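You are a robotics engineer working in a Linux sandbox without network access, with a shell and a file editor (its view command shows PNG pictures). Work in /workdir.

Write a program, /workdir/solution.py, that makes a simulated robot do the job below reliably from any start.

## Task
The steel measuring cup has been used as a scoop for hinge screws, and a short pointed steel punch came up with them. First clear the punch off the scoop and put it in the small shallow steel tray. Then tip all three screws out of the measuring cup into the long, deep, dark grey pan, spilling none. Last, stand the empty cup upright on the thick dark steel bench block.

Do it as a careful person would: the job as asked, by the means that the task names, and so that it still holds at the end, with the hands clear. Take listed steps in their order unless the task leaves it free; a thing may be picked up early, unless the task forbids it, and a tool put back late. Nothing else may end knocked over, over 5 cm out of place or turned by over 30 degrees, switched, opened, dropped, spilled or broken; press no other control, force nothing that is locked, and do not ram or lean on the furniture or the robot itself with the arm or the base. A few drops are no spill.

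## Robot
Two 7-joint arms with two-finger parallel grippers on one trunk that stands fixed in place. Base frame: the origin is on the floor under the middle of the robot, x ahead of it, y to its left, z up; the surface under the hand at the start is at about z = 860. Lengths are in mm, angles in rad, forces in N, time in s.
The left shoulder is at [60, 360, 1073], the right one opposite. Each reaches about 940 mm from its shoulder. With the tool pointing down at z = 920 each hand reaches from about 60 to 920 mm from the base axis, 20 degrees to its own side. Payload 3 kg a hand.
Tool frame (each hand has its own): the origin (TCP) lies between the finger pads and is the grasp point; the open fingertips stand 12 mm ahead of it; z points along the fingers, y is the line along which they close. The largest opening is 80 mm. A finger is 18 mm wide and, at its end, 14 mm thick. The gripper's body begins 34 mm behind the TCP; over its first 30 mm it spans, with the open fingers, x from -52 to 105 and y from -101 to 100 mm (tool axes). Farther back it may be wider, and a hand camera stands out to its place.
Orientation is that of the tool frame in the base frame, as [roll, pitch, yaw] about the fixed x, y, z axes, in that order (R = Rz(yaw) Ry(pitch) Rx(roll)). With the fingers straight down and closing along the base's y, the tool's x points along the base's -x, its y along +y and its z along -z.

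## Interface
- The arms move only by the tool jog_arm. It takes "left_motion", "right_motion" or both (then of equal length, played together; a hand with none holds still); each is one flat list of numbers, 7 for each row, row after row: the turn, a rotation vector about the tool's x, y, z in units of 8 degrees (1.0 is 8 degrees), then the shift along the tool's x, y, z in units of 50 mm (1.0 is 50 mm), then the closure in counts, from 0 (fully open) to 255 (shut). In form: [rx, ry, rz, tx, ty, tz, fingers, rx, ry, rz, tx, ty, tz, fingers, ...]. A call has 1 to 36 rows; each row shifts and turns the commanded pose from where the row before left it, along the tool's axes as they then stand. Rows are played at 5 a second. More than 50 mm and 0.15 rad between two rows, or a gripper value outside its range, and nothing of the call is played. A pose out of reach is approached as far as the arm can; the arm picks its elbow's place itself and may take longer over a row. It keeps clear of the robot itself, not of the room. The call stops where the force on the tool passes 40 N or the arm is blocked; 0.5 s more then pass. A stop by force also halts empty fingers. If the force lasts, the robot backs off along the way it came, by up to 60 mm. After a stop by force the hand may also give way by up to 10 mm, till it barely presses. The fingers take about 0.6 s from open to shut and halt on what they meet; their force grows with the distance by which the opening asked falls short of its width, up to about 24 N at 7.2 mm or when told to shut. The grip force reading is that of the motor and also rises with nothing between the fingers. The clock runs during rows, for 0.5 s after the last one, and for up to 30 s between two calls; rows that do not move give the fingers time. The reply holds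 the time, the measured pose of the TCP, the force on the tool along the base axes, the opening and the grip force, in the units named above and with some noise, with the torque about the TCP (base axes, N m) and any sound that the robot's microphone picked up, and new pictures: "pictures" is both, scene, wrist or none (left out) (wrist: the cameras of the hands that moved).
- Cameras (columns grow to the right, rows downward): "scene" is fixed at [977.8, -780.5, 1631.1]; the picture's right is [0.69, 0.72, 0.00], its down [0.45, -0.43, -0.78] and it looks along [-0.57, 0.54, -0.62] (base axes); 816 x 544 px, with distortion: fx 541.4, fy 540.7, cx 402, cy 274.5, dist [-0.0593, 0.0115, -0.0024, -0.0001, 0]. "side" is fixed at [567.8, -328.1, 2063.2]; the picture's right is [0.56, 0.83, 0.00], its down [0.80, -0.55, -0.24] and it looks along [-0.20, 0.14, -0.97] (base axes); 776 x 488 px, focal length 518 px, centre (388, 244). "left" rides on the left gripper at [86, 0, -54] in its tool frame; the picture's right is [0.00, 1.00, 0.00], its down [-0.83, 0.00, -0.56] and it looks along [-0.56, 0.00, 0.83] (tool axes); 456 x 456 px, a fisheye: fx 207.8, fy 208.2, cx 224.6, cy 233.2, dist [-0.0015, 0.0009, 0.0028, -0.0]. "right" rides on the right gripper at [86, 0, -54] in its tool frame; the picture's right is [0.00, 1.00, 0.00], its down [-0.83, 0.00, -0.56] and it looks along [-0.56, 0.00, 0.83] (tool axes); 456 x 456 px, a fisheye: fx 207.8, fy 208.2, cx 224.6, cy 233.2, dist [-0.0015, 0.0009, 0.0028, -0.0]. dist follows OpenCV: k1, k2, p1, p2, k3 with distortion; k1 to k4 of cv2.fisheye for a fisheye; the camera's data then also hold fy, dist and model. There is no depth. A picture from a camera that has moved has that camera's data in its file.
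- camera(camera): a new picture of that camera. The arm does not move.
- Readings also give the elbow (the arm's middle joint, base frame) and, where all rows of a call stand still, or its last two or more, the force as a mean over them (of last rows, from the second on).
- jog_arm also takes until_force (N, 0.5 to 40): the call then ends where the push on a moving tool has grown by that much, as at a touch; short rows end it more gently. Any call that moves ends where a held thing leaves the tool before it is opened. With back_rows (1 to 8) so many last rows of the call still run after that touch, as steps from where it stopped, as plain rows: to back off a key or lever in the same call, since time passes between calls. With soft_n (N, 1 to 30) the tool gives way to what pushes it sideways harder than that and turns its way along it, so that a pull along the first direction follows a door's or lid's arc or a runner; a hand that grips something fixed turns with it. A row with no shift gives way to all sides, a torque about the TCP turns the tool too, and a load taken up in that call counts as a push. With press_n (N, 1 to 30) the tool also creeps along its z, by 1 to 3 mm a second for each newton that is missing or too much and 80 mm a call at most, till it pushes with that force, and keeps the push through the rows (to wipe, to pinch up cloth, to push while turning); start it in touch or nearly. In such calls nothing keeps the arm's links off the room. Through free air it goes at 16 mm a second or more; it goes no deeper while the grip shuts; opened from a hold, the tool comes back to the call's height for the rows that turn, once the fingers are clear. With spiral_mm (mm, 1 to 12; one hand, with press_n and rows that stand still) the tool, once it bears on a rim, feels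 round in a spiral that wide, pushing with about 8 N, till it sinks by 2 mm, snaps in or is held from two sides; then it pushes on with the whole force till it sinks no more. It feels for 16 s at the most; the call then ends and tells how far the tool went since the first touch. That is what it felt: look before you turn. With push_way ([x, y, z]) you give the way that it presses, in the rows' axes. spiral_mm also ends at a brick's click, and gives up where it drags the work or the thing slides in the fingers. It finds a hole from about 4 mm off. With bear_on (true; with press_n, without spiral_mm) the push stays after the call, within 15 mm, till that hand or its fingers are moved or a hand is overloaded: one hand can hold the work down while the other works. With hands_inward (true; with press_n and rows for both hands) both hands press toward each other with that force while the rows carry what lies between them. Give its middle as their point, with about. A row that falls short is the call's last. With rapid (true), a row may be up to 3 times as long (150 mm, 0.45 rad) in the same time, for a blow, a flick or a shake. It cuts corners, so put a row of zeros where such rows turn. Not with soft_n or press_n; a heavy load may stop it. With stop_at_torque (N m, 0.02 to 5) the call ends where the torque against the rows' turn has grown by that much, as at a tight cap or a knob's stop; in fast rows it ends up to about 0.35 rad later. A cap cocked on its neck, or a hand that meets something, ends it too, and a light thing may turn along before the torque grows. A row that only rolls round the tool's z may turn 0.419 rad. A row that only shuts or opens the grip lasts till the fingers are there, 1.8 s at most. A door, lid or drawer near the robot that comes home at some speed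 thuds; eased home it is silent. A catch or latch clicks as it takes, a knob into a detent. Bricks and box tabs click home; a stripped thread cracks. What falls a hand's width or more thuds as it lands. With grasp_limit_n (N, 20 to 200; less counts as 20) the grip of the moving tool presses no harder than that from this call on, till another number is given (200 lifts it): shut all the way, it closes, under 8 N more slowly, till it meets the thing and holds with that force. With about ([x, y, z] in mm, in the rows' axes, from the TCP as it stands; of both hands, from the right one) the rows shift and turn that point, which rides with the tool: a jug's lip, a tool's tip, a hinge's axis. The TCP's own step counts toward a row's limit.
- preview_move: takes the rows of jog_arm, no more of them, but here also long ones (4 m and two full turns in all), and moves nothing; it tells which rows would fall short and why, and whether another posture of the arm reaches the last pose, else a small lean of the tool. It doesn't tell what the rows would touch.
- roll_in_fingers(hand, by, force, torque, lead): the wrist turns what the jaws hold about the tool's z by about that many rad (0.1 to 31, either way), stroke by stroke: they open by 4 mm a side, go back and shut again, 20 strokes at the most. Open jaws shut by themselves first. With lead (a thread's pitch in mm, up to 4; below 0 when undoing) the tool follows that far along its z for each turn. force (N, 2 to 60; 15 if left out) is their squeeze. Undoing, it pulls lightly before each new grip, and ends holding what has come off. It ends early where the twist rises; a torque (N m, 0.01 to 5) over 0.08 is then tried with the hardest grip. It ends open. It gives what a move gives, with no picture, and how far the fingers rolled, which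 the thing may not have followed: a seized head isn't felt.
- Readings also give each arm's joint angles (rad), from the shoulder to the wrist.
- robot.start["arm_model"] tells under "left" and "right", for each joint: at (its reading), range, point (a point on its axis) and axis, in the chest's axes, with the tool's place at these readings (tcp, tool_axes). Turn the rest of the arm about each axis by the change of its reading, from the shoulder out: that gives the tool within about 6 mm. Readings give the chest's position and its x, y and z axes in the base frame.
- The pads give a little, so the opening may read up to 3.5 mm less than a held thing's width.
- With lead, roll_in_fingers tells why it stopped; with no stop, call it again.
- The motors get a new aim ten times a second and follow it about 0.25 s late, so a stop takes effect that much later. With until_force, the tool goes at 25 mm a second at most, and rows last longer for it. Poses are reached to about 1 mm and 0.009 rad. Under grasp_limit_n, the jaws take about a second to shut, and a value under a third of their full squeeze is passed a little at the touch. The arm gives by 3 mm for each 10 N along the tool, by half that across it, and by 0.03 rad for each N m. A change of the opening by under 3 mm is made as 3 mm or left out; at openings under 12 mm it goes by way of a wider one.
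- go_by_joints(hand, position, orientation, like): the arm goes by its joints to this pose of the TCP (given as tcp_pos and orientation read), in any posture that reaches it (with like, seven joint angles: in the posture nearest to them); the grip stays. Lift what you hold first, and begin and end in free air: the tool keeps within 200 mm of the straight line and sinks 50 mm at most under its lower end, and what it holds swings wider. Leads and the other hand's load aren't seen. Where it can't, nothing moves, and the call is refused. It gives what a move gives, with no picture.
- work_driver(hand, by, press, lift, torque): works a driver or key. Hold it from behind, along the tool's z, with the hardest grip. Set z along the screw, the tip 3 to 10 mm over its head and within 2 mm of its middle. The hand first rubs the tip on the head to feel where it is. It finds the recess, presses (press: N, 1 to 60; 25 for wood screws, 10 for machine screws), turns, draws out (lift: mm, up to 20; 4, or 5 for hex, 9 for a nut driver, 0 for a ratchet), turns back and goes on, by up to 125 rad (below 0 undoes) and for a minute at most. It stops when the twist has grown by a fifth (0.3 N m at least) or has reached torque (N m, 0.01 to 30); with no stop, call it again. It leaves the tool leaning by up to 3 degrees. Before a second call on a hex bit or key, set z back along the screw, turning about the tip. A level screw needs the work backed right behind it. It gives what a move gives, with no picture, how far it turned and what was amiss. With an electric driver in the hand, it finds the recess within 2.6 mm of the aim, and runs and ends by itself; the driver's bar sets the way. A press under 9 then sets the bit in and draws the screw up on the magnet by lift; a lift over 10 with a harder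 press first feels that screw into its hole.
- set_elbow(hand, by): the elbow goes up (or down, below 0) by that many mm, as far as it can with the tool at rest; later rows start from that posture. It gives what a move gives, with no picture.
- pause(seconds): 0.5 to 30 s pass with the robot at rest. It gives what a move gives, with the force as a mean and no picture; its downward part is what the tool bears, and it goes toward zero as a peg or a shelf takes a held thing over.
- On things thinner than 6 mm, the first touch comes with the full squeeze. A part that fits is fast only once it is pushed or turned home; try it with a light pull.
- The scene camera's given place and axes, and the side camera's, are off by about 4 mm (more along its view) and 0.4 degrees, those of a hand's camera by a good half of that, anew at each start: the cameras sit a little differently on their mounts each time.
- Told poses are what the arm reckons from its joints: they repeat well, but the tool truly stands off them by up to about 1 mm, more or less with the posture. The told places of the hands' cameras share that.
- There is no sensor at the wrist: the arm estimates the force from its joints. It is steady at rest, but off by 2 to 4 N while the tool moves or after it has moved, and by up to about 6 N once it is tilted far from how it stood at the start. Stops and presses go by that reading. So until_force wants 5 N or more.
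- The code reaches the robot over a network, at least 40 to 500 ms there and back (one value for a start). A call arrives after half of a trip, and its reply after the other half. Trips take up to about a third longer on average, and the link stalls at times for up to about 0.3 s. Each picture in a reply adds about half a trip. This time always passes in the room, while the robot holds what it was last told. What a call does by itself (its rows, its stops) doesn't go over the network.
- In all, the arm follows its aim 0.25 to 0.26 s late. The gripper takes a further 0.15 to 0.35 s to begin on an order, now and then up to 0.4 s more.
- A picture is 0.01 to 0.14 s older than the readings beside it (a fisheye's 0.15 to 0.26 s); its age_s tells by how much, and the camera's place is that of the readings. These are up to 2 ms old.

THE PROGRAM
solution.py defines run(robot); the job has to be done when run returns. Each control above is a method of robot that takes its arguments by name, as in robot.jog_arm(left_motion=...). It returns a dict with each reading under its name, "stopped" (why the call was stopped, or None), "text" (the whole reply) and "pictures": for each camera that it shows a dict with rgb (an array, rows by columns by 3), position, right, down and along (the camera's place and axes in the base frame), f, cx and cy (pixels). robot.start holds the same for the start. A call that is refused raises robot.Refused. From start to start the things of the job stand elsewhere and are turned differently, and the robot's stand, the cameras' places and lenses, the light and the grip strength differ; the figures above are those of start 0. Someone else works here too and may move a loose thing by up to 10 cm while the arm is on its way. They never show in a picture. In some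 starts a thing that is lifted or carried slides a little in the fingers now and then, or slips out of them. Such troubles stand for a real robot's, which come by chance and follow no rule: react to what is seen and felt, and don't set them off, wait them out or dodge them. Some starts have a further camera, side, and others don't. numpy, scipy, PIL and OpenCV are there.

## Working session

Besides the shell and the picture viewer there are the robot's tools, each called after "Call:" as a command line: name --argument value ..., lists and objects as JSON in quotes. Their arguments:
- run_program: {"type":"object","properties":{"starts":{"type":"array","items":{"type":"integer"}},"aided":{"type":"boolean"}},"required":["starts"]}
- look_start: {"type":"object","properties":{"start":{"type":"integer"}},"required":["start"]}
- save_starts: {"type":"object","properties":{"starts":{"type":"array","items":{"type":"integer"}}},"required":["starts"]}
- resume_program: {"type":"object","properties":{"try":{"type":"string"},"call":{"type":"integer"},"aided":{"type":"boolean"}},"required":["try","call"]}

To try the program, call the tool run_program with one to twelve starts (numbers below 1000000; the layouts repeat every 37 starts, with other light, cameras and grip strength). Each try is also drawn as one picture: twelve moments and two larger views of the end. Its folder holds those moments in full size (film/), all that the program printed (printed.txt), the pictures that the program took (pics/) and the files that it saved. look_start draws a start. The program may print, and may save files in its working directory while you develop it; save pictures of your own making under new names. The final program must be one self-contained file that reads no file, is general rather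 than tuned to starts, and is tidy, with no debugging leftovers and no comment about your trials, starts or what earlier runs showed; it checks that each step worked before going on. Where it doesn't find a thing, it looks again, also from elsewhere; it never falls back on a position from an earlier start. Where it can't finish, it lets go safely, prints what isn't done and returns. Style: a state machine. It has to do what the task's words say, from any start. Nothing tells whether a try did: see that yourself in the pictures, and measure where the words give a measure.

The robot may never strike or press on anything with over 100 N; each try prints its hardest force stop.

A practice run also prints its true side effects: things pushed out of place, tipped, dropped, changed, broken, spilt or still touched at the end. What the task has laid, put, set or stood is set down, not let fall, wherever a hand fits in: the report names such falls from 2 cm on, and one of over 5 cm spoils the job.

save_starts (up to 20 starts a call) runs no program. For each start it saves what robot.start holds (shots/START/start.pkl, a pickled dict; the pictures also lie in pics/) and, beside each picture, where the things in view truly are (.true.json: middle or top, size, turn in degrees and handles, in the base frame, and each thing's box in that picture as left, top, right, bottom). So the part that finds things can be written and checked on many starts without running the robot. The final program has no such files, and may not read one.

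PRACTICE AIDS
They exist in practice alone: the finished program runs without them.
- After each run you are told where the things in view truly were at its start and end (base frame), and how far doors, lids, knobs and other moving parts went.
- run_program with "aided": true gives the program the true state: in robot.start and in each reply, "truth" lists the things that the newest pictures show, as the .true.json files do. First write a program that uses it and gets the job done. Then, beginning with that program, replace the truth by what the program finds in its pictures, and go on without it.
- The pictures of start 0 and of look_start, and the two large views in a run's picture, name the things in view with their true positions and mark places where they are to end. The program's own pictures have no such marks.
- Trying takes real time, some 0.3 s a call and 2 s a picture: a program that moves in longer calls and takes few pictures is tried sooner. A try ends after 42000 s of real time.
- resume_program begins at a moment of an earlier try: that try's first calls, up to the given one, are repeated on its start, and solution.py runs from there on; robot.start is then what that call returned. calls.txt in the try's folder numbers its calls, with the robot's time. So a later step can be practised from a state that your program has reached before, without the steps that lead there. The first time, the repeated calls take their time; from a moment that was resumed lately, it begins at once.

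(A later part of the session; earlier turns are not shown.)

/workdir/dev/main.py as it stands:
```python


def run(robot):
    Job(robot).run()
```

Call:
run_program --starts '[24,10,11,12,13]' --aided true

```text
start 24: the program ran to its end; ended at 153 s after 104 calls; force stops 0; side effects: none; picture: runs/014_start24/film.png
truly, at the start (base frame, mm): centre punch middle [451.0, 99.0, 918.0], turned -91.0 degrees; screw tray middle [717.0, -127.0, 869.0], turned -116.0 degrees; measuring cup middle [450.0, 142.0, 886.0], turned 90.0 degrees; degreasing pan middle [395.0, -174.0, 895.0], turned 4.0 degrees; hinge screw middle [440.0, 112.0, 870.0], turned -90.0 degrees; steel bench block middle [416.0, -638.0, 885.0], turned 49.0 degrees; left fixing tab middle [922.0, 20.0, 1125.0], turned to 50.0 degrees (shut 0.0, open 60.0); locker box door stop middle [833.0, 58.0, 985.0], turned to 40.0 degrees (shut -45.0, open 60.0); locker box door panel middle [685.0, 126.0, 870.0], turned -92.0 degrees; spare locker key middle [610.0, -85.0, 862.0], turned -20.0 degrees; screwdriver middle [657.0, -356.0, 872.0], turned -10.0 degrees
truly, at the end (base frame, mm): centre punch middle [518.0, 38.0, 867.0], turned 96.0 degrees; screw tray middle [717.0, -127.0, 869.0], turned -116.0 degrees; measuring cup middle [450.0, 142.0, 886.0], turned 90.0 degrees; degreasing pan middle [395.0, -174.0, 895.0], turned 4.0 degrees; hinge screw middle [440.0, 112.0, 870.0], turned -90.0 degrees; steel bench block middle [416.0, -638.0, 885.0], turned 49.0 degrees; spare locker key middle [610.0, -85.0, 862.0], turned -20.0 degrees; middle bench drawer middle [495.0, -225.0, 728.0], slid to 0.0 (shut 0.0, open 320.0); screwdriver middle [657.0, -356.0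, 872.0], turned -10.0 degrees
truly, parts that move: left fixing tab turns from 0 (shut) to 60 (open) degrees: 50 at the start, 50 to 50 on the way, 50 at the end; locker box door stop turns from -45 (shut) to 60 (open) degrees: 40 at the start, 40 to 40 on the way, 40 at the end; locker box hinge turns from 0 (shut) to 95 (open) degrees: 0 at the start, 0 to 0 on the way, 0 at the end; right fixing tab turns from 0 (shut) to 60 (open) degrees: 50 at the start, 50 to 50 on the way, 50 at the end; middle bench drawer slides from 0 (shut) to 320 (open) mm: 0 at the start, 0 to 0 on the way, 0 at the end
LAY_PUNCH: the left hand has lost what it held
TAKE_PUNCH: the punch is not to be seen
TAKE_PUNCH: the punch is not to be seen
TAKE_PUNCH: the punch is not to be seen
TAKE_PUNCH: the punch is not to be seen
TAKE_PUNCH: the punch is not to be seen
TAKE_PUNCH: the punch is not to be seen
TAKE_PUNCH: the punch is not to be seen
TAKE_PUNCH: the punch is not to be seen
TAKE_PUNCH: the punch is not to be seen
TAKE_PUNCH: the punch is not to be seen
TAKE_PUNCH: the punch is not to be seen
TAKE_PUNCH: the punch is not to be seen
TAKE_PUNCH: the punch is not to be seen
TAKE_PUNCH: the punch is not to be seen
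FINISH: the left arm has no way there
Not done: put the punch in the tray; tip all the screws into the pan; stand the cup on the block

start 10: the program ran to its end; ended at 142 s after 105 calls; force stops 0; side effects: none; picture: runs/014_start10/film.png
truly, at the start (base frame, mm): centre punch middle [352.0, 299.0, 918.0], turned -91.0 degrees; screw tray middle [567.0, -16.0, 869.0], turned -168.0 degrees; measuring cup middle [350.0, 342.0, 886.0], turned 90.0 degrees; degreasing pan middle [351.0, 107.0, 895.0], turned -82.0 degrees; hinge screw middle [340.0, 312.0, 870.0], turned -90.0 degrees; hinge screw middle [362.0, 300.0, 870.0], turned -90.0 degrees; steel bench block middle [307.0, -303.0, 885.0], turned 63.0 degrees; right fixing tab middle [822.0, -10.0, 1125.0], turned to 50.0 degrees (shut 0.0, open 60.0); locker box hinge middle [734.0, -5.0, 985.0], turned to 0.0 degrees (shut 0.0, open 95.0); screwdriver middle [557.0, -156.0, 872.0], turned -10.0 degrees; left fixing tab middle [823.0, 220.0, 1125.0], turned to 50.0 degrees (shut 0.0, open 60.0); locker box door stop middle [733.0, 258.0, 985.0], turned to 40.0 degrees (shut -45.0, open 60.0); ball-peen hammer middle [624.0, -246.0, 873.0], turned -2.0 degrees; spare locker key middle [510.0, 115.0, 862.0], turned -20.0 degrees; steel offcut middle [475.0, -347.0, 866.0], turned -85.0 degrees
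truly, at the end (base frame, mm): centre punch middle [429.0, 240.0, 867.0], turned 46.0 degrees; screw tray middle [567.0, -16.0, 869.0], turned -168.0 degrees; measuring cup middle [350.0, 342.0, 886.0], turned 90.0 degrees; degreasing pan middle [351.0, 107.0, 895.0], turned -82.0 degrees; hinge screw middle [340.0, 312.0, 870.0], turned -90.0 degrees; hinge screw middle [340.0, 288.0, 870.0], turned -90.0 degrees; hinge screw middle [362.0, 300.0, 870.0], turned -90.0 degrees; steel bench block middle [307.0, -303.0, 885.0], turned 63.0 degrees; vice jaw middle [199.0, -800.0, 930.0], slid to 0.0 (shut 0.0, open 80.0); vice screw bar middle [125.0, -800.0, 906.0], turned to 0.0 degrees (shut 0.0, open 200.0); locker box door panel middle [586.0, 326.0, 870.0], turned -92.0 degrees; wire brush middle [535.0, -710.0, 880.0], turned -86.0 degrees
truly, parts that move: right fixing tab turns from 0 (shut) to 60 (open) degrees: 50 at the start, 50 to 50 on the way, 50 at the end; locker box hinge turns from 0 (shut) to 95 (open) degrees: 0 at the start, 0 to 0 on the way, 0 at the end; left fixing tab turns from 0 (shut) to 60 (open) degrees: 50 at the start, 50 to 50 on the way, 50 at the end; locker box door stop turns from -45 (shut) to 60 (open) degrees: 40 at the start, 40 to 40 on the way, 40 at the end; bench grinder wheels turns from 0 (shut) to 180 (open) degrees: 0 at the start, 0 to 0 on the way, 0 at the end; bent end of the strip turns from 0 (shut) to 60 (open) degrees: 35 at the start, 35 to 35 on the way, 35 at the end; vice jaw slides from 0 (shut) to 80 (open) mm: 0 at the start, 0 to 0 on the way, 0 at the end; vice screw bar turns from 0 (shut) to 200 (open) degrees: 0 at the start, 0 to 0 on the way, 0 at the end
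TAKE_PUNCH: the punch is not to be seen
LAY_PUNCH: the left hand has lost what it held
TAKE_PUNCH: the punch is not to be seen
TAKE_PUNCH: the punch is not to be seen
TAKE_PUNCH: the punch is not to be seen
TAKE_PUNCH: the punch is not to be seen
TAKE_PUNCH: the punch is not to be seen
TAKE_PUNCH: the punch is not to be seen
TAKE_PUNCH: the punch is not to be seen
TAKE_PUNCH: the punch is not to be seen
TAKE_PUNCH: the punch is not to be seen
TAKE_PUNCH: the punch is not to be seen
TAKE_PUNCH: the punch is not to be seen
TAKE_PUNCH: the punch is not to be seen
TAKE_PUNCH: the punch is not to be seen
Not done: put the punch in the tray; tip all the screws into the pan; stand the cup on the block

start 11: the program ran to its end; ended at 188 s after 140 calls; force stops 0; side effects: none; picture: runs/014_start11/film.png
truly, at the start (base frame, mm): centre punch middle [401.0, 249.0, 918.0], turned -91.0 degrees; screw tray middle [549.0, -78.0, 869.0], turned 170.0 degrees; measuring cup middle [400.0, 292.0, 886.0], turned 90.0 degrees; degreasing pan middle [361.0, -63.0, 895.0], turned -112.0 degrees; hinge screw middle [390.0, 262.0, 870.0], turned -90.0 degrees; steel bench block middle [312.0, -419.0, 885.0], turned -168.0 degrees; locker box door stop middle [783.0, 208.0, 985.0], turned to 40.0 degrees (shut -45.0, open 60.0); locker box door panel middle [635.0, 276.0, 870.0], turned -92.0 degrees; left fixing tab middle [872.0, 170.0, 1125.0], turned to 50.0 degrees (shut 0.0, open 60.0); spare locker key middle [560.0, 65.0, 862.0], turned -20.0 degrees; screwdriver middle [607.0, -206.0, 872.0], turned -10.0 degrees; right fixing tab middle [872.0, -60.0, 1125.0], turned to 50.0 degrees (shut 0.0, open 60.0); locker box hinge middle [784.0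, -55.0, 985.0], turned to 0.0 degrees (shut 0.0, open 95.0); steel offcut middle [525.0, -397.0, 866.0], turned -85.0 degrees
truly, at the end (base frame, mm): centre punch middle [445.0, 162.0, 867.0], turned -88.0 degrees; screw tray middle [549.0, -78.0, 869.0], turned 170.0 degrees; measuring cup middle [407.0, 294.0, 886.0], turned 93.0 degrees; degreasing pan middle [361.0, -63.0, 895.0], turned -112.0 degrees; hinge screw middle [408.0, 242.0, 868.0], turned -76.0 degrees; steel bench block middle [312.0, -419.0, 885.0], turned -168.0 degrees; vice jaw middle [250.0, -850.0, 930.0], slid to 0.0 (shut 0.0, open 80.0); vice screw bar middle [175.0, -850.0, 906.0], turned to 0.0 degrees (shut 0.0, open 200.0)
truly, parts that move: locker box door stop turns from -45 (shut) to 60 (open) degrees: 40 at the start, 40 to 40 on the way, 40 at the end; left fixing tab turns from 0 (shut) to 60 (open) degrees: 50 at the start, 50 to 50 on the way, 50 at the end; right fixing tab turns from 0 (shut) to 60 (open) degrees: 50 at the start, 50 to 50 on the way, 50 at the end; locker box hinge turns from 0 (shut) to 95 (open) degrees: 0 at the start, 0 to 0 on the way, 0 at the end; bent end of the strip turns from 0 (shut) to 60 (open) degrees: 35 at the start, 35 to 35 on the way, 35 at the end; bench grinder wheels turns from 0 (shut) to 180 (open) degrees: 0 at the start, 0 to 0 on the way, 0 at the end; vice jaw slides from 0 (shut) to 80 (open) mm: 0 at the start, 0 to 0 on the way, 0 at the end; vice screw bar turns from 0 (shut) to 200 (open) degrees: 0 at the start, 0 to 0 on the way, 0 at the end
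LAY_PUNCH: the left hand has lost what it held
TAKE_PUNCH: the punch is not to be seen
TAKE_PUNCH: the fingers did not close on the punch properly
TAKE_PUNCH: the punch is not to be seen
TAKE_PUNCH: the punch is not to be seen
TAKE_PUNCH: the punch is not to be seen
TAKE_PUNCH: the punch is not to be seen
TAKE_PUNCH: the punch is not to be seen
TAKE_PUNCH: the punch is not to be seen
TAKE_PUNCH: the punch is not to be seen
TAKE_PUNCH: the punch is not to be seen
TAKE_PUNCH: the punch is not to be seen
TAKE_PUNCH: the punch is not to be seen
TAKE_PUNCH: the punch is not to be seen
TAKE_PUNCH: the punch is not to be seen
Not done: put the punch in the tray; tip all the screws into the pan; stand the cup on the block

start 12: the program ran to its end; ended at 154 s after 106 calls; force stops 0; side effects: none; picture: runs/014_start12/film.png
truly, at the start (base frame, mm): centre punch middle [401.0, 249.0, 918.0], turned -91.0 degrees; screw tray middle [535.0, -96.0, 869.0], turned 98.0 degrees; measuring cup middle [400.0, 292.0, 886.0], turned 90.0 degrees; degreasing pan middle [357.0, -24.0, 895.0], turned 70.0 degrees; hinge screw middle [390.0, 262.0, 870.0], turned -90.0 degrees; hinge screw middle [412.0, 250.0, 870.0], turned -90.0 degrees; steel bench block middle [301.0, -387.0, 885.0], turned -73.0 degrees; screwdriver middle [607.0, -206.0, 872.0], turned -10.0 degrees; locker box door stop middle [783.0, 208.0, 985.0], turned to 40.0 degrees (shut -45.0, open 60.0); left fixing tab middle [872.0, 170.0, 1125.0], turned to 50.0 degrees (shut 0.0, open 60.0); locker box door panel middle [635.0, 276.0, 870.0], turned -92.0 degrees; locker box hinge middle [784.0, -55.0, 985.0], turned to 0.0 degrees (shut 0.0, open 95.0); right fixing tab middle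 [872.0, -60.0, 1125.0], turned to 50.0 degrees (shut 0.0, open 60.0); spare locker key middle [560.0, 65.0, 862.0], turned -20.0 degrees; steel offcut middle [525.0, -397.0, 866.0], turned -85.0 degrees
truly, at the end (base frame, mm): centre punch middle [432.0, 140.0, 867.0], turned -142.0 degrees; screw tray middle [535.0, -96.0, 869.0], turned 98.0 degrees; measuring cup middle [400.0, 292.0, 886.0], turned 90.0 degrees; degreasing pan middle [367.0, -81.0, 895.0], turned 70.0 degrees; hinge screw middle [390.0, 262.0, 870.0], turned -90.0 degrees; hinge screw middle [390.0, 238.0, 870.0], turned -90.0 degrees; hinge screw middle [412.0, 250.0, 870.0], turned -90.0 degrees; steel bench block middle [301.0, -387.0, 885.0], turned -73.0 degrees; vice jaw middle [250.0, -850.0, 930.0], slid to 0.0 (shut 0.0, open 80.0); vice screw bar middle [175.0, -850.0, 906.0], turned to 0.0 degrees (shut 0.0, open 200.0)
truly, parts that move: locker box door stop turns from -45 (shut) to 60 (open) degrees: 40 at the start, 40 to 40 on the way, 40 at the end; left fixing tab turns from 0 (shut) to 60 (open) degrees: 50 at the start, 50 to 50 on the way, 50 at the end; locker box hinge turns from 0 (shut) to 95 (open) degrees: 0 at the start, 0 to 0 on the way, 0 at the end; right fixing tab turns from 0 (shut) to 60 (open) degrees: 50 at the start, 50 to 50 on the way, 50 at the end; bent end of the strip turns from 0 (shut) to 60 (open) degrees: 35 at the start, 35 to 35 on the way, 35 at the end; bench grinder wheels turns from 0 (shut) to 180 (open) degrees: 0 at the start, 0 to 0 on the way, 0 at the end; vice jaw slides from 0 (shut) to 80 (open) mm: 0 at the start, 0 to 0 on the way, 0 at the end; vice screw bar turns from 0 (shut) to 200 (open) degrees: 0 at the start,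 0 to 0 on the way, 0 at the end
LAY_PUNCH: the left hand has lost what it held
TAKE_PUNCH: the punch is not to be seen
TAKE_PUNCH: the punch is not to be seen
TAKE_PUNCH: the punch is not to be seen
TAKE_PUNCH: the punch is not to be seen
TAKE_PUNCH: the punch is not to be seen
TAKE_PUNCH: the punch is not to be seen
TAKE_PUNCH: the punch is not to be seen
TAKE_PUNCH: the punch is not to be seen
TAKE_PUNCH: the punch is not to be seen
TAKE_PUNCH: the punch is not to be seen
TAKE_PUNCH: the punch is not to be seen
TAKE_PUNCH: the punch is not to be seen
TAKE_PUNCH: the punch is not to be seen
TAKE_PUNCH: the punch is not to be seen
Not done: put the punch in the tray; tip all the screws into the pan; stand the cup on the block

start 13: the program ran to its end; ended at 136 s after 105 calls; force stops 0; side effects: none; picture: runs/014_start13/film.png
truly, at the start (base frame, mm): centre punch middle [452.0, 249.0, 918.0], turned -91.0 degrees; screw tray middle [619.0, -89.0, 869.0], turned 0.0 degrees; measuring cup middle [450.0, 292.0, 886.0], turned 90.0 degrees; degreasing pan middle [357.0, -30.0, 895.0], turned -95.0 degrees; steel bench block middle [406.0, -447.0, 885.0], turned -76.0 degrees; locker box door stop middle [833.0, 208.0, 985.0], turned to 40.0 degrees (shut -45.0, open 60.0); locker box door panel middle [685.0, 276.0, 870.0], turned -92.0 degrees; left fixing tab middle [922.0, 170.0, 1125.0], turned to 50.0 degrees (shut 0.0, open 60.0); spare locker key middle [610.0, 65.0, 862.0], turned -20.0 degrees; steel offcut middle [575.0, -397.0, 866.0], turned -85.0 degrees; screwdriver middle [657.0, -206.0, 872.0], turned -10.0 degrees
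truly, at the end (base frame, mm): centre punch middle [491.0, 165.0, 867.0], turned -99.0 degrees; screw tray middle [619.0, -89.0, 869.0], turned 0.0 degrees; measuring cup middle [450.0, 291.0, 886.0], turned 90.0 degrees; degreasing pan middle [357.0, -30.0, 895.0], turned -95.0 degrees; steel bench block middle [406.0, -447.0, 885.0], turned -76.0 degrees; vice jaw middle [299.0, -850.0, 930.0], slid to 0.0 (shut 0.0, open 80.0); vice screw bar middle [225.0, -850.0, 906.0], turned to 0.0 degrees (shut 0.0, open 200.0)
truly, parts that move: locker box door stop turns from -45 (shut) to 60 (open) degrees: 40 at the start, 40 to 40 on the way, 40 at the end; left fixing tab turns from 0 (shut) to 60 (open) degrees: 50 at the start, 50 to 50 on the way, 50 at the end; locker box hinge turns from 0 (shut) to 95 (open) degrees: 0 at the start, 0 to 0 on the way, 0 at the end; right fixing tab turns from 0 (shut) to 60 (open) degrees: 50 at the start, 50 to 50 on the way, 50 at the end; vice jaw slides from 0 (shut) to 80 (open) mm: 0 at the start, 0 to 0 on the way, 0 at the end; vice screw bar turns from 0 (shut) to 200 (open) degrees: 0 at the start, 0 to 0 on the way, 0 at the end
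LAY_PUNCH: the left hand has lost what it held
TAKE_PUNCH: the punch is not to be seen
TAKE_PUNCH: the punch is not to be seen
TAKE_PUNCH: the punch is not to be seen
TAKE_PUNCH: the punch is not to be seen
TAKE_PUNCH: the punch is not to be seen
TAKE_PUNCH: the punch is not to be seen
TAKE_PUNCH: the punch is not to be seen
TAKE_PUNCH: the punch is not to be seen
TAKE_PUNCH: the punch is not to be seen
TAKE_PUNCH: the punch is not to be seen
TAKE_PUNCH: the punch is not to be seen
TAKE_PUNCH: the punch is not to be seen
TAKE_PUNCH: the punch is not to be seen
TAKE_PUNCH: the punch is not to be seen
Not done: put the punch in the tray; tip all the screws into the pan; stand the cup on the block
```

```bash
cd /workdir; ls; ls dev runs; wc -l dev/*.py; cat dev/build.sh dev/show.sh; cat dev/core.py
```

```text
__pycache__
dev
pics
runs
shots
solution.py
start0
dev:
aid1.py
base.py
build.sh
cam.py
core.py
data.py
e1.py
e2.py
e3.py
ev1.py
eyes.py
eyes_true.py
job.py
job_v1.py
kin.py
main.py
mock.py
mont.py
motion.py
motion_v1.py
show.sh
spy.py
summ.py
t_plan.py
t_plan2.py
tile.py

runs:
003_start0
004_start0
005_start4
006_start4
007_start1
007_start2
007_start3
008_start15
008_start22
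008_start24
008_start25
008_start3
008_start6
009_start1
009_start2
009_start41
009_start42
009_start44
009_start45
009_start46
009_start47
009_start48
009_start49
009_start50
009_start51
010_start46
011_start46
012_start16
012_start17
012_start18
012_start19
012_start20
012_start21
012_start5
012_start7
013_start24
013_start8
013_start9
014_start10
014_start11
014_start12
014_start13
014_start24
   116 dev/aid1.py
    62 dev/base.py
    36 dev/cam.py
   141 dev/core.py
    15 dev/data.py
    24 dev/e1.py
    56 dev/e2.py
    13 dev/e3.py
    36 dev/ev1.py
   178 dev/eyes.py
    18 dev/eyes_true.py
   422 dev/job.py
   329 dev/job_v1.py
    17 dev/kin.py
     4 dev/main.py
    38 dev/mock.py
    13 dev/mont.py
   205 dev/motion.py
   157 dev/motion_v1.py
    74 dev/spy.py
    15 dev/summ.py
    29 dev/t_plan.py
    12 dev/t_plan2.py
    10 dev/tile.py
  2020 total
#!/bin/bash
# build.sh dev ['{faults}'] | final
cd /workdir
case $1 in
dev) cat dev/core.py dev/motion.py dev/eyes.py dev/job.py dev/spy.py > solution.py; echo "FAULTS=${2:-dict()}" >> solution.py;;
final) cat dev/core.py dev/motion.py dev/eyes.py dev/job.py dev/main.py | grep -v '#DEV' > solution.py;;
esac
python -m py_compile solution.py && wc -l solution.py
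#!/bin/bash
for d in "$@"; do echo "== $d $(tail -1 $d/printed.txt)"; grep -E "BAD|TROUBLE|FAULT|STOP|MOVED|PREVIEW|LEFT \[[^l]|punch fits|wall|SET_ASIDE" $d/dev.txt | grep -v wall | cut -c1-170; done
import math
from contextlib import suppress
from dataclasses import dataclass
from enum import Enum, auto

import cv2
import numpy as np
from scipy import ndimage
from scipy.spatial.transform import Rotation

deg = math.radians

# Sizes of the parts, mm.
BENCH = 860.0
SIZE = {"tray": (120.0, 90.0, 18.0), "pan": (250.0, 130.0, 70.0), "block": (160.0, 110.0, 50.0)}
CUP_RADIUS, CUP_HEIGHT = 39.0, 52.0
HANDLE_END, HANDLE_WIDTH = 124.0, 18.0
PUNCH_LENGTH, PUNCH_RADIUS = 114.0, 7.5

DOWN = np.diag([-1.0, 1.0, -1.0])
CAMERA_AT = np.array([86.0, 0.0, -54.0])


def wrap(angle):
    return (angle + np.pi) % (2 * np.pi) - np.pi


def heading(yaw):
    return np.array([math.cos(yaw), math.sin(yaw), 0.0])


def turn(axis, angle):
    """Rotation matrices about one unit axis, for an angle or an array of angles."""
    k = np.cross(np.eye(3), axis)
    angle = np.asarray(angle, float)[..., None, None]
    return np.eye(3) + np.sin(angle) * k + (1 - np.cos(angle)) * (k @ k)


def attitude(yaw, pitch):
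    return turn((0, 0, 1), yaw) @ turn((0, 1, 0), pitch)


def tool_axes(pose):
    """A pose is (x, y, z, yaw, pitch): the line of closing always stays level."""
    pose = np.asarray(pose, float)
    return attitude(pose[..., 3], pose[..., 4]) @ DOWN


def shifted(pose, x=0.0, y=0.0, z=0.0):
    return np.asarray(pose, float) + (x, y, z, 0, 0)


def at_height(pose, z):
    return shifted(pose, z=z - pose[2])


def corners(xs, ys, zs):
    return np.array([(x, y, z) for x in xs for y in ys for z in zs], float)


@dataclass
class Thing:
    """Where a thing is: the middle of its top outline (of the punch: of its axis) and its turn."""
    at: np.ndarray
    yaw: float
    score: float = 1.0

    def is_near(self, other):
        return np.linalg.norm(self.at - other.at) < 14 and abs(wrap(self.yaw - other.yaw)) < deg(10)

    def to_base(self, points):
        return self.at + points @ attitude(self.yaw, 0).T

    def to_own(self, points):
        return (points - self.at) @ attitude(self.yaw, 0)


# Balls (x, y, z, radius) that fill out the hand, in the tool frame.
HAND_BALLS = np.array(
    [(0, y, z, 22) for y in (-82, -50, -17, 17, 50, 82) for z in (-54, -88)]
    + [(-36, 0, -60, 22), (96, 0, -65, 19), (58, 0, -82, 10)]
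    + [(0, 0, z, 48) for z in (-150, -205, -255)], float)


def box_distance(points, box):
    """Distance of points from an upright box (x, y, yaw, half length, half width, top)."""
    x, y, yaw, half_length, half_width, top = box
    dx, dy = points[..., 0] - x, points[..., 1] - y
    c, s = math.cos(yaw), math.sin(yaw)
    out = np.stack([abs(c * dx + s * dy) - half_length, abs(c * dy - s * dx) - half_width,
                    points[..., 2] - top], -1)
    return np.linalg.norm(np.maximum(out, 0), axis=-1) + np.minimum(out.max(-1), 0)


class Kinematics:
    """One arm's joints, for judging many candidate paths at once."""

    def __init__(self, start, side):
        model = start["arm_model"][side]
        chest, origin = np.array(start["chest axes"]).T, np.array(start["chest position"])
        self.rest = np.array(model["at"])
        self.low, self.high = np.array(model["range"]).T
        self.points = np.array(model["point"]) @ chest.T + origin
        axes = np.array(model["axis"]) @ chest.T
        self.axes = axes / np.linalg.norm(axes, axis=1, keepdims=True)
        self.tcp = chest @ model["tcp"] + origin
        self.tool = Rotation.from_matrix(chest @ np.array(model["tool_axes"]).T).as_matrix()
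        self.shoulder = self.points[0]
        self.span = np.linalg.norm(np.diff(self.points[[0, 3, 4]], axis=0), axis=1).sum()

    def forward(self, q):
        rot, shift = np.tile(np.eye(3), (len(q), 1, 1)), np.zeros((len(q), 3))
        points, axes = [], []
        for i in range(7):
            points.append(rot @ self.points[i] + shift)
            axes.append(rot @ self.axes[i])
            rot = rot @ turn(self.axes[i], q[:, i] - self.rest[i])
            shift = points[-1] - rot @ self.points[i]
        return rot @ self.tcp + shift, rot @ self.tool, np.stack(points, 1), np.stack(axes, 1)

    def follow(self, q, poses):
        """Tracks paths of poses (n, steps, 5) from joints q: joints, joint places and misses, mm."""
        lever = 250.0
        q = np.array(np.broadcast_to(q, (len(poses), 7)))
        wanted = tool_axes(poses)
        joints, places, misses = [], [], []
        for k in range(poses.shape[1]):
            for attempt in range(4):
                tcp, tool, points, axes = self.forward(q)
                twist = np.cross(tool, wanted[:, k], axis=1).sum(2) / 2
                miss = np.hstack([poses[:, k, :3] - tcp, lever * twist])
                if attempt == 3:
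                    break
                jacobian = np.concatenate([np.cross(axes, tcp[:, None] - points), lever * axes], 2)
                gram = np.einsum("nji,njk->nik", jacobian, jacobian) + 100 * np.eye(6)
                step = jacobian @ np.linalg.solve(gram, miss[..., None])
                q = np.clip(q + np.clip(step[..., 0], -0.3, 0.3), self.low, self.high)
            joints.append(q)
            places.append(points)
            misses.append(np.linalg.norm(miss, axis=1))
        return np.stack(joints, 1), np.stack(places, 1), np.stack(misses, 1)
```

```bash
cd /workdir; cat dev/motion.py; cat dev/eyes.py
```

```text
OPEN_WIDTH = 80.0
TRAVEL_HEIGHT = BENCH + 170
# The robot's own post and the two arms' pedestals, as boxes.
TRUNK = [(-160, 0, 0, 30, 30, 2000), (60, 360, 0, 70, 70, 1130), (60, -360, 0, 70, 70, 1130)]
UNFIT = 50.0


class Trouble(Exception):
    """A step did not go as planned; the state machine takes a fresh look."""
    weight = 1


class Blocked(Trouble):
    """A hand has met something on its way, which is not to be tried often."""
    weight = 5


class Arm:
    """One arm of the robot: its readings, its moves and its camera."""

    def __init__(self, robot, side, readings):
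        self.robot, self.side, self.readings = robot, side, readings
        self.kinematics = Kinematics(robot.start, side)
        self.closure = 0.0

    def read(self, name):
        return np.array(self.readings[f"{self.side}_{name}"], float)

    @property
    def frame(self):
        return self.read("tcp_pos"), Rotation.from_euler("xyz", self.read("orientation")).as_matrix()

    @property
    def pose(self):
        tcp, axes = self.frame
        yaw = math.atan2(-axes[0, 1], axes[1, 1])
        return np.array([*tcp, yaw, math.atan2(-axes[:, 2] @ heading(yaw), -axes[2, 2])])

    @property
    def gripping(self):
        return self.closure == 255 and self.read("opening") > 6

    def rows(self, poses):
        tcp, axes = self.frame
        rows = []
        for pose in poses:
            twist = Rotation.from_matrix(axes.T @ tool_axes(pose)).as_rotvec()
            rows.append([*twist / deg(8), *axes.T @ (pose[:3] - tcp) / 50, self.closure])
            tcp, axes = pose[:3], tool_axes(pose)
        return rows

    def can_follow(self, path):
        """Asks the robot itself whether the arm gets all the way along the path."""
        here, poses = self.pose, []
        for goal in path:
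            leg = step(here, goal)
            count = 1 + int(math.hypot(*leg[3:]) / 0.8)
            poses += [here + leg * (k + 1) / count for k in range(count)]
            here = goal
        reply = self.robot.preview_move(**{self.side + "_motion": np.ravel(self.rows(poses)).tolist()})
        return "fall short" not in reply["text"]

    def play(self, rows, **options):
        """Plays rows and returns why they were stopped, or None."""
        for first in range(0, len(rows), 36):
            motion = np.ravel(rows[first:first + 36]).astype(float).tolist()
            reply = self.robot.jog_arm(**{self.side + "_motion": motion}, pictures="none", **options)
            self.readings.update(reply)
            if reply["stopped"]:
                return reply["stopped"]
        return None

    def move(self, path, pace=None, swing=0.13, eased=True, **options):
        """Follows straight legs through the poses of the path, at pace mm and swing rad a row."""
        pace = pace or (25 if self.gripping else 40)
        here, poses = self.pose, []
        for goal in np.atleast_2d(path):
            leg = step(here, goal)
            count = math.ceil(max(np.linalg.norm(leg[:3]) / pace, math.hypot(*leg[3:]) / swing))
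            if np.linalg.norm(leg[:3]) + 100 * math.hypot(*leg[3:]) > 0.5:
                parts = (np.arange(count + 1) + 0.5) / count if eased else (np.arange(count) + 1) / count
                poses += [here + min(part, 1) * leg for part in parts]
                here = goal
        return self.play(self.rows(poses), **options)

    def go(self, path, **options):
        """As move, but anything short of arriving is trouble."""
        stopped = self.move(path, **options)
        miss = step(self.pose, np.atleast_2d(path)[-1])
        if self.closure == 255 and not self.gripping:
            raise Trouble(f"the {self.side} hand has lost what it held")
        if stopped or np.linalg.norm(miss[:3]) > 6 or np.abs(miss[3:]).max() > 0.06:
            raise Blocked(f"the {self.side} hand did not arrive ({stopped or 'it fell short'})")

    def hold_still(self, rows):
        self.play([[0] * 6 + [self.closure]] * rows)

    def aim_opening(self, width):
        """The fingers go to this opening during the next move."""
        self.closure = 255 * (1 - width / OPEN_WIDTH)

    def set_opening(self, width):
        self.aim_opening(width)
        self.hold_still(3)

    def picture(self):
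        self.hold_still(1)
        return self.robot.camera(camera=self.side)["pictures"][self.side]

    def fingers(self):
        """The corners of the two fingers."""
        (tcp, axes), half = self.frame, self.read("opening") / 2
        finger = np.vstack([corners((-12, 12), (half - 4, half + 20), (15, -12)),
                            corners((-12, 14), (half / 2 + 14, half / 2 + 50), (-34,))])
        return [tcp + (finger * (1, side, 1)) @ axes.T for side in (1, -1)]

    def raised(self, poses, height):
        """The poses brought up to at least a height; far out they also come in, to stay within reach."""
        poses = np.array(poses, float)
        rise = np.maximum(height - poses[..., 2:3], 0)
        inward = self.kinematics.shoulder[:2] - poses[..., :2]
        distance = np.linalg.norm(inward, axis=-1, keepdims=True)
        poses[..., :2] += inward / distance * rise * np.clip((distance - 650) / 300, 0, 0.5)
        poses[..., 2:3] += rise
        return poses

    def approaches(self, tasks, height):
        """Puts three poses before each task: up to the height, half way, and over the task's start.

        Each task comes four times: straight or by way of a hub before the arm, turning either way round."""
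        risen = np.tile(self.raised(self.pose, height), (len(tasks), 1))
        over = self.raised(tasks[:, 0], height)
        straight = risen + step(risen, over) / 2
        by_hub = straight.copy()
        by_hub[:, :3] = 450, self.kinematics.shoulder[1] / 3, max(height, TRAVEL_HEIGHT)
        return np.concatenate([np.concatenate([np.stack([risen, half_way + (0, 0, 0, yaw, 0), over], 1), tasks], 1)
                               for half_way in (straight, by_hub) for yaw in (0, np.pi)])

    def balls(self):
        """Balls (x, y, z, radius) that fill out this arm as it stands."""
        _, _, places, _ = self.kinematics.forward(self.read("joint angles")[None])
        return body_balls(self.pose[None], places)[0]


def step(start, goal):
    """The change from pose to pose, turning the short way round."""
    change = np.array(goal - start)
    change[..., 3] = wrap(change[..., 3])
    return change


def body_balls(poses, places):
    """Balls of the hand and then of the arm's links, from tool poses and joint places."""
    hand = poses[..., None, :3] + np.einsum("...ij,bj->...bi", tool_axes(poses), HAND_BALLS[:, :3])
    parts = np.linspace(0, 1, 6)[:, None]
    forearm = places[..., 3:4, :] * (1 - parts) + places[..., 4:5, :] * parts
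    upper_arm = (places[..., 1:2, :] + places[..., 2:3, :]) / 2
    centres = np.concatenate([hand, forearm, upper_arm], -2)
    radii = np.concatenate([HAND_BALLS[:, 3], np.full(7, 70.0)])
    return np.concatenate([centres, np.broadcast_to(radii[:, None], centres.shape[:-1] + (1,))], -1)


def path_costs(kinematics, joints, pose, paths, boxes, other_balls):
    """How awkward each path (n, keys, 5) is for an arm that sets out from the given joints and pose.

    Reach, room to the joints' ends, room to things and to the other arm all count; where one of
    them comes to UNFIT the cost is infinite. Also returns how far ahead the arm gets while it is low."""
    legs = step(np.concatenate([np.tile(pose, (len(paths), 1, 1)), paths[:, :-1]], 1), paths)
    lengths, turns = np.linalg.norm(legs[..., :3], axis=-1), np.linalg.norm(legs[..., 3:], axis=-1)
    counts = np.ceil(np.maximum(lengths / 60, turns / 0.25).max(0) + 1e-6).astype(int)
    poses = np.concatenate([paths[:, k, None] - legs[:, k, None] * np.arange(n)[::-1, None] / n
                            for k, n in enumerate(counts)], 1)
    q, places, misses = kinematics.follow(joints, poses)

    def shortfall(room, wanted):
        """How much of the wanted room is lacking; no more is asked than there is at the outset."""
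        room = room.reshape(*q.shape[:2], -1).min(2)
        return np.maximum(0, (np.minimum(room[:, 0], wanted) - room.min(1)) / wanted) ** 2

    balls = body_balls(poses, places)
    centres, radii = balls[..., :3], balls[..., 3]
    hand, links = np.s_[..., :len(HAND_BALLS) - 3], np.s_[..., len(HAND_BALLS) - 3:]
    room = centres[..., 2] - BENCH - radii
    for box in boxes:
        room = np.minimum(room, box_distance(centres, box) - radii)
    wrist = np.r_[:len(HAND_BALLS), len(HAND_BALLS) + 5]
    to_trunk = np.min([box_distance(centres[..., wrist, :], box) for box in TRUNK], 0) - radii[..., wrist]
    coarse = balls[..., [0, 10, 13, 16, 17, 18, 20, 22, 23], None, :]
    others = other_balls[[0, 10, 13, 16, 17, 18, 19, 20, 21, 22, 23, 24]]
    to_other = np.linalg.norm(coarse[..., :3] - others[:, :3], axis=-1) - coarse[..., 3] - others[:, 3]
    spare_reach = kinematics.span - np.linalg.norm(places[..., 4, :] - kinematics.shoulder, axis=-1)

    terms = np.array([0.001 * lengths.sum(1) + 0.3 * turns.sum(1),
                      UNFIT * (misses.max(1) > 3),
                      40 * shortfall(np.minimum(q - kinematics.low, kinematics.high - q), 0.22),
                      60 * shortfall(spare_reach, 25),
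                      80 * shortfall(room[hand], 15),
                      80 * shortfall(room[links], 50),
                      80 * shortfall(to_trunk, 40),
                      80 * shortfall(to_other, 80)])
    path_costs.terms, path_costs.q, path_costs.balls = terms.T, q, balls  #DEV
    overhang = np.where(centres[..., 2] < BENCH + 320, centres[..., 0] + radii, 0).max((1, 2))
    return np.where(terms.max(0) < UNFIT, terms.sum(0), np.inf), overhang


# The part of the bench that is searched: middle and half sizes.
WORK_AREA = np.array([590.0, -130.0, BENCH]), (330, 620)
# A thing that is not where it was is looked for this far around.
NEARBY = (140, 140)
# How far each outline reaches from its middle, with a margin for the wood around it.
EXTENT = {"tray": 90, "pan": 156, "block": 112, "cup": 140, "punch": 72}
# The heights above the bench at which an outline can lie; the cup may stand on a panel or on the block.
LEVELS = {"tray": [18], "pan": [70], "block": [50], "cup": [52, 72, 102], "punch": [8]}
# In an outline's score sharp edges all round count 1; these are added for wood around it and none inside.
WOOD_BONUS = {"tray": (0.25, 0.05), "pan": (0.1, 0.15), "block": (0.1, 0.15), "cup": (0.15, 0.1), "punch": (0.15, 0.1)}
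# The scores of a wholly hidden outline, of one that may be there, and of one that surely is.
HIDDEN, POSSIBLE, SURE = 0.3, 0.34, 0.6


def outline_distance(name, points):
    """Signed distance from a thing's outline as seen from above, of points in its own axes."""
    u, v = points[..., 0], points[..., 1]

    def box(along, half_length, half_width, corner):
        a, b = abs(along) - half_length + corner, abs(v) - half_width + corner
        return np.hypot(np.maximum(a, 0), np.maximum(b, 0)) + np.minimum(np.maximum(a, b), 0) - corner

    if name == "cup":
        return np.minimum(np.hypot(u, v) - CUP_RADIUS, box(u - HANDLE_END / 2, HANDLE_END / 2, HANDLE_WIDTH / 2, 7))
    if name == "punch":
        taper = abs(v) - 1 - PUNCH_RADIUS * (PUNCH_LENGTH / 2 - u) / 35
        return np.maximum(box(u, PUNCH_LENGTH / 2, PUNCH_RADIUS, 1), taper)
    corner, rolled_rim = (12, 3) if name == "pan" else (1, 0.5)
    return box(u, SIZE[name][0] / 2, SIZE[name][1] / 2, corner) + rolled_rim


def grid(half, pitch):
    """A level grid of points about the origin."""
    x, y = np.meshgrid(*[pitch * np.arange(-n, n + 1) for n in np.ceil(np.divide(half, pitch))], indexing="ij")
    return np.dstack([x, y, 0 * x])


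class View:
    """A hand camera's picture as brightness and as likeness to the bench's wood.

    What is in the way is given as sets of corners, and is left out."""

    def __init__(self, picture, in_the_way=()):
        self.camera = picture
        light = np.log(cv2.GaussianBlur(picture["rgb"].astype(np.float32), (0, 0), 0.7) + 6)
        rows, columns = np.indices(light.shape[:2])
        seen = np.uint8(np.hypot(rows - picture["cy"], columns - picture["cx"]) < 1.06 * picture["f"])
        warmth = cv2.GaussianBlur(light[..., 0] - light[..., 2], (0, 0), 0.7)
        grey, wood = np.percentile(warmth[seen > 0], [15, 85])
        for points in in_the_way:
            cv2.fillConvexPoly(seen, cv2.convexHull(np.int32(self.project(points)[0])), 0)
        self.image = np.float32(np.dstack([light.mean(2), (2 * warmth - grey - wood) / max(wood - grey, 0.2), seen]))

    def project(self, points):
        """The pixels of points, and whether the gripper's body leaves them in sight."""
        camera = self.camera
        x, y, z = ((points - camera["position"]) @ camera[axis] for axis in ("right", "down", "along"))
        radius = np.hypot(x, y) + 1e-9
        angle = np.arctan2(radius, z)
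        scale = angle * np.polyval([*camera["dist"][::-1], 1], angle ** 2) / radius
        pixels = np.stack([camera["cx"] + camera["f"] * scale * x, camera["cy"] + camera["fy"] * scale * y], -1)
        return pixels, y < 0.78 * z

    def sample(self, points):
        """Brightness, likeness to wood and pixels per square mm (0 where hidden) on a level grid."""
        pixels, in_sight = self.project(points)
        brightness, wood, seen = cv2.split(cv2.remap(self.image, np.float32(pixels), None, cv2.INTER_LINEAR))
        ray = self.camera["position"] - points
        density = self.camera["f"] ** 2 * abs(ray[..., 2]) / np.linalg.norm(ray, axis=-1) ** 3
        return brightness, wood, density * ndimage.minimum_filter(in_sight & (seen > 0.99), 3)


def plan_view(views, points):
    """What the views show on a level grid, in four layers: edges (two layers, by twice their
    direction), wood (1) or none (-1), and where nothing is seen."""
    pitch = points[1, 0, 0] - points[0, 0, 0]
    layers, total = np.zeros(points.shape[:2] + (4,)), 1e-9
    for view in views:
        brightness, wood, density = view.sample(points)
        slopes = [np.gradient(cv2.GaussianBlur(layer, (0, 0), 0.7)) for layer in (brightness, 0.12 * wood)]
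        xx, xy, yy = (sum(slope[i] * slope[j] for slope in slopes) for i, j in ((0, 0), (0, 1), (1, 1)))
        grain = 0.03 * np.clip(pitch * np.sqrt(density), 0.2, 1.5)
        full = xx + yy + grain ** 2
        layers[..., :3] += density[..., None] * np.dstack([(xx - yy) / full, 2 * xy / full, np.clip(wood, -1, 1)])
        total = total + density
    layers /= total[..., None]
    layers[..., 3] = total < 1e-6
    return np.float32(layers)


def template(name, yaw, pitch):
    """The weights on the layers of a plan view that give an outline's score."""
    distance = outline_distance(name, grid([EXTENT[name]] * 2, pitch) @ attitude(yaw, 0))
    band = np.exp(-0.5 * (distance / pitch) ** 2)
    band /= band.sum()
    direction = 2 * np.arctan2(*np.gradient(distance)[::-1])
    around, inside = (distance > 3) & (distance < 14), distance < -2
    wood = WOOD_BONUS[name][0] * around / around.sum() - WOOD_BONUS[name][1] * inside / inside.sum()
    return np.float32(np.dstack([band * np.cos(direction), band * np.sin(direction), wood, HIDDEN * band]))


def match(name, views, middle, half, yaws, pitch):
    """The best fit of an outline at the height of middle, within half of it and among the yaws."""
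    layers = plan_view(views, middle + grid(np.add(half, EXTENT[name]), pitch))
    best = Thing(middle, 0.0, -np.inf)
    for yaw in yaws:
        scores = cv2.matchTemplate(layers, template(name, yaw, pitch), cv2.TM_CCORR)
        if scores.max() > best.score:
            cell = np.unravel_index(scores.argmax(), scores.shape) - (np.array(scores.shape) - 1) / 2
            best = Thing(middle + (*pitch * cell, 0), yaw, float(scores.max()))
    return best


def refine(name, views, guess, shift=8, degrees=4):
    return match(name, views, guess.at, (shift, shift), guess.yaw + np.radians(range(-degrees, degrees + 1)), 1.0)


def search(name, views, middle, half, levels=None, yaw=0.0):
    """The best fit of an outline at any turn; of a box's two equal turns, the one nearer to yaw."""
    yaws = yaw + np.radians(range(-90, 90, 3) if name in SIZE else range(0, 360, 4))
    fits = [refine(name, views, match(name, views, np.array([*middle[:2], BENCH + level]), half, yaws,
                                      2.0 if name == "punch" else 3.0))
            for level in levels or LEVELS[name]]
    return max(fits, key=lambda fit: fit.score - 0.001 * fit.at[2])


def track(name, views, before):
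    """Where a thing is now, or None if the views leave that in doubt."""
    stayed = refine(name, views, before)
    moved = stayed if name == "punch" else search(name, views, before.at, NEARBY, yaw=before.yaw)
    print_fit(name, stayed, moved)  #DEV
    if moved.score > stayed.score + 0.1:
        return moved if moved.score > SURE else None
    if stayed.score > SURE:
        return stayed
    return before if stayed.score > POSSIBLE else None


def find_punch(views, cup, before):
    """The punch across the cup, or about where it was, or on the bench nearby; None if it is not seen.

    Many an edge looks like it, so the wider the search, the better the fit has to be."""
    fits = [(search("punch", views, cup.at, (25, 25), [cup.at[2] - BENCH + 6]), 0.55)]
    if fits[0][0].score < 0.65:
        fits += [(refine("punch", views, before, 25, 15), 0.55), (search("punch", views, before.at, NEARBY), 0.8)]
    SPY.say('      punch fits', [round(f.score, 2) for f, _ in fits])  #DEV
    fit, needed = max(fits, key=lambda pair: pair[0].score - pair[1] / 2)
    return fit if fit.score > needed else None


def cup_is_empty(view, cup):
    """True if the floor of the cup shows smooth."""
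    points = grid((38, 38), 1.0)
    brightness = view.sample(refine("cup", [view], cup).to_base(points - (0, 0, CUP_HEIGHT - 2)))[0]
    floor = (np.linalg.norm(points, axis=-1) < 29) & (points[..., 0] < 25)
    marks = cv2.blur(abs(brightness - ndimage.median_filter(brightness, 15)) * floor, (5, 5))
    SPY.say('   floor marks', marks.max())  #DEV
    return marks.max() < 0.14


def bare_spots(views, things):
    """Points with bare wood around them, those between the two arms first."""
    points = WORK_AREA[0] + grid(WORK_AREA[1], 4.0)
    layers = plan_view(views, points)
    bare = (layers[..., 2] > 0.1) & (cv2.blur(np.hypot(layers[..., 0], layers[..., 1]), (7, 7)) < 0.55)
    for name, thing in things.items():
        bare &= outline_distance(name, thing.to_own(points)) > 15
    room = 4 * ndimage.distance_transform_edt(np.pad(bare, 1))[1:-1, 1:-1]
    spots = points[::10, ::10][room[::10, ::10] > 55]
    return sorted(spots, key=lambda spot: math.dist(spot[:2], (450, -100)))[:14]


def left_end_of_bench(views):
    points = np.array([420, 500, BENCH]) + grid((100, 400), 4.0)
    wooden = plan_view(views, points)[..., 2].mean(0) > 0.4
    return points[0, wooden, 1].max(initial=0)
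```

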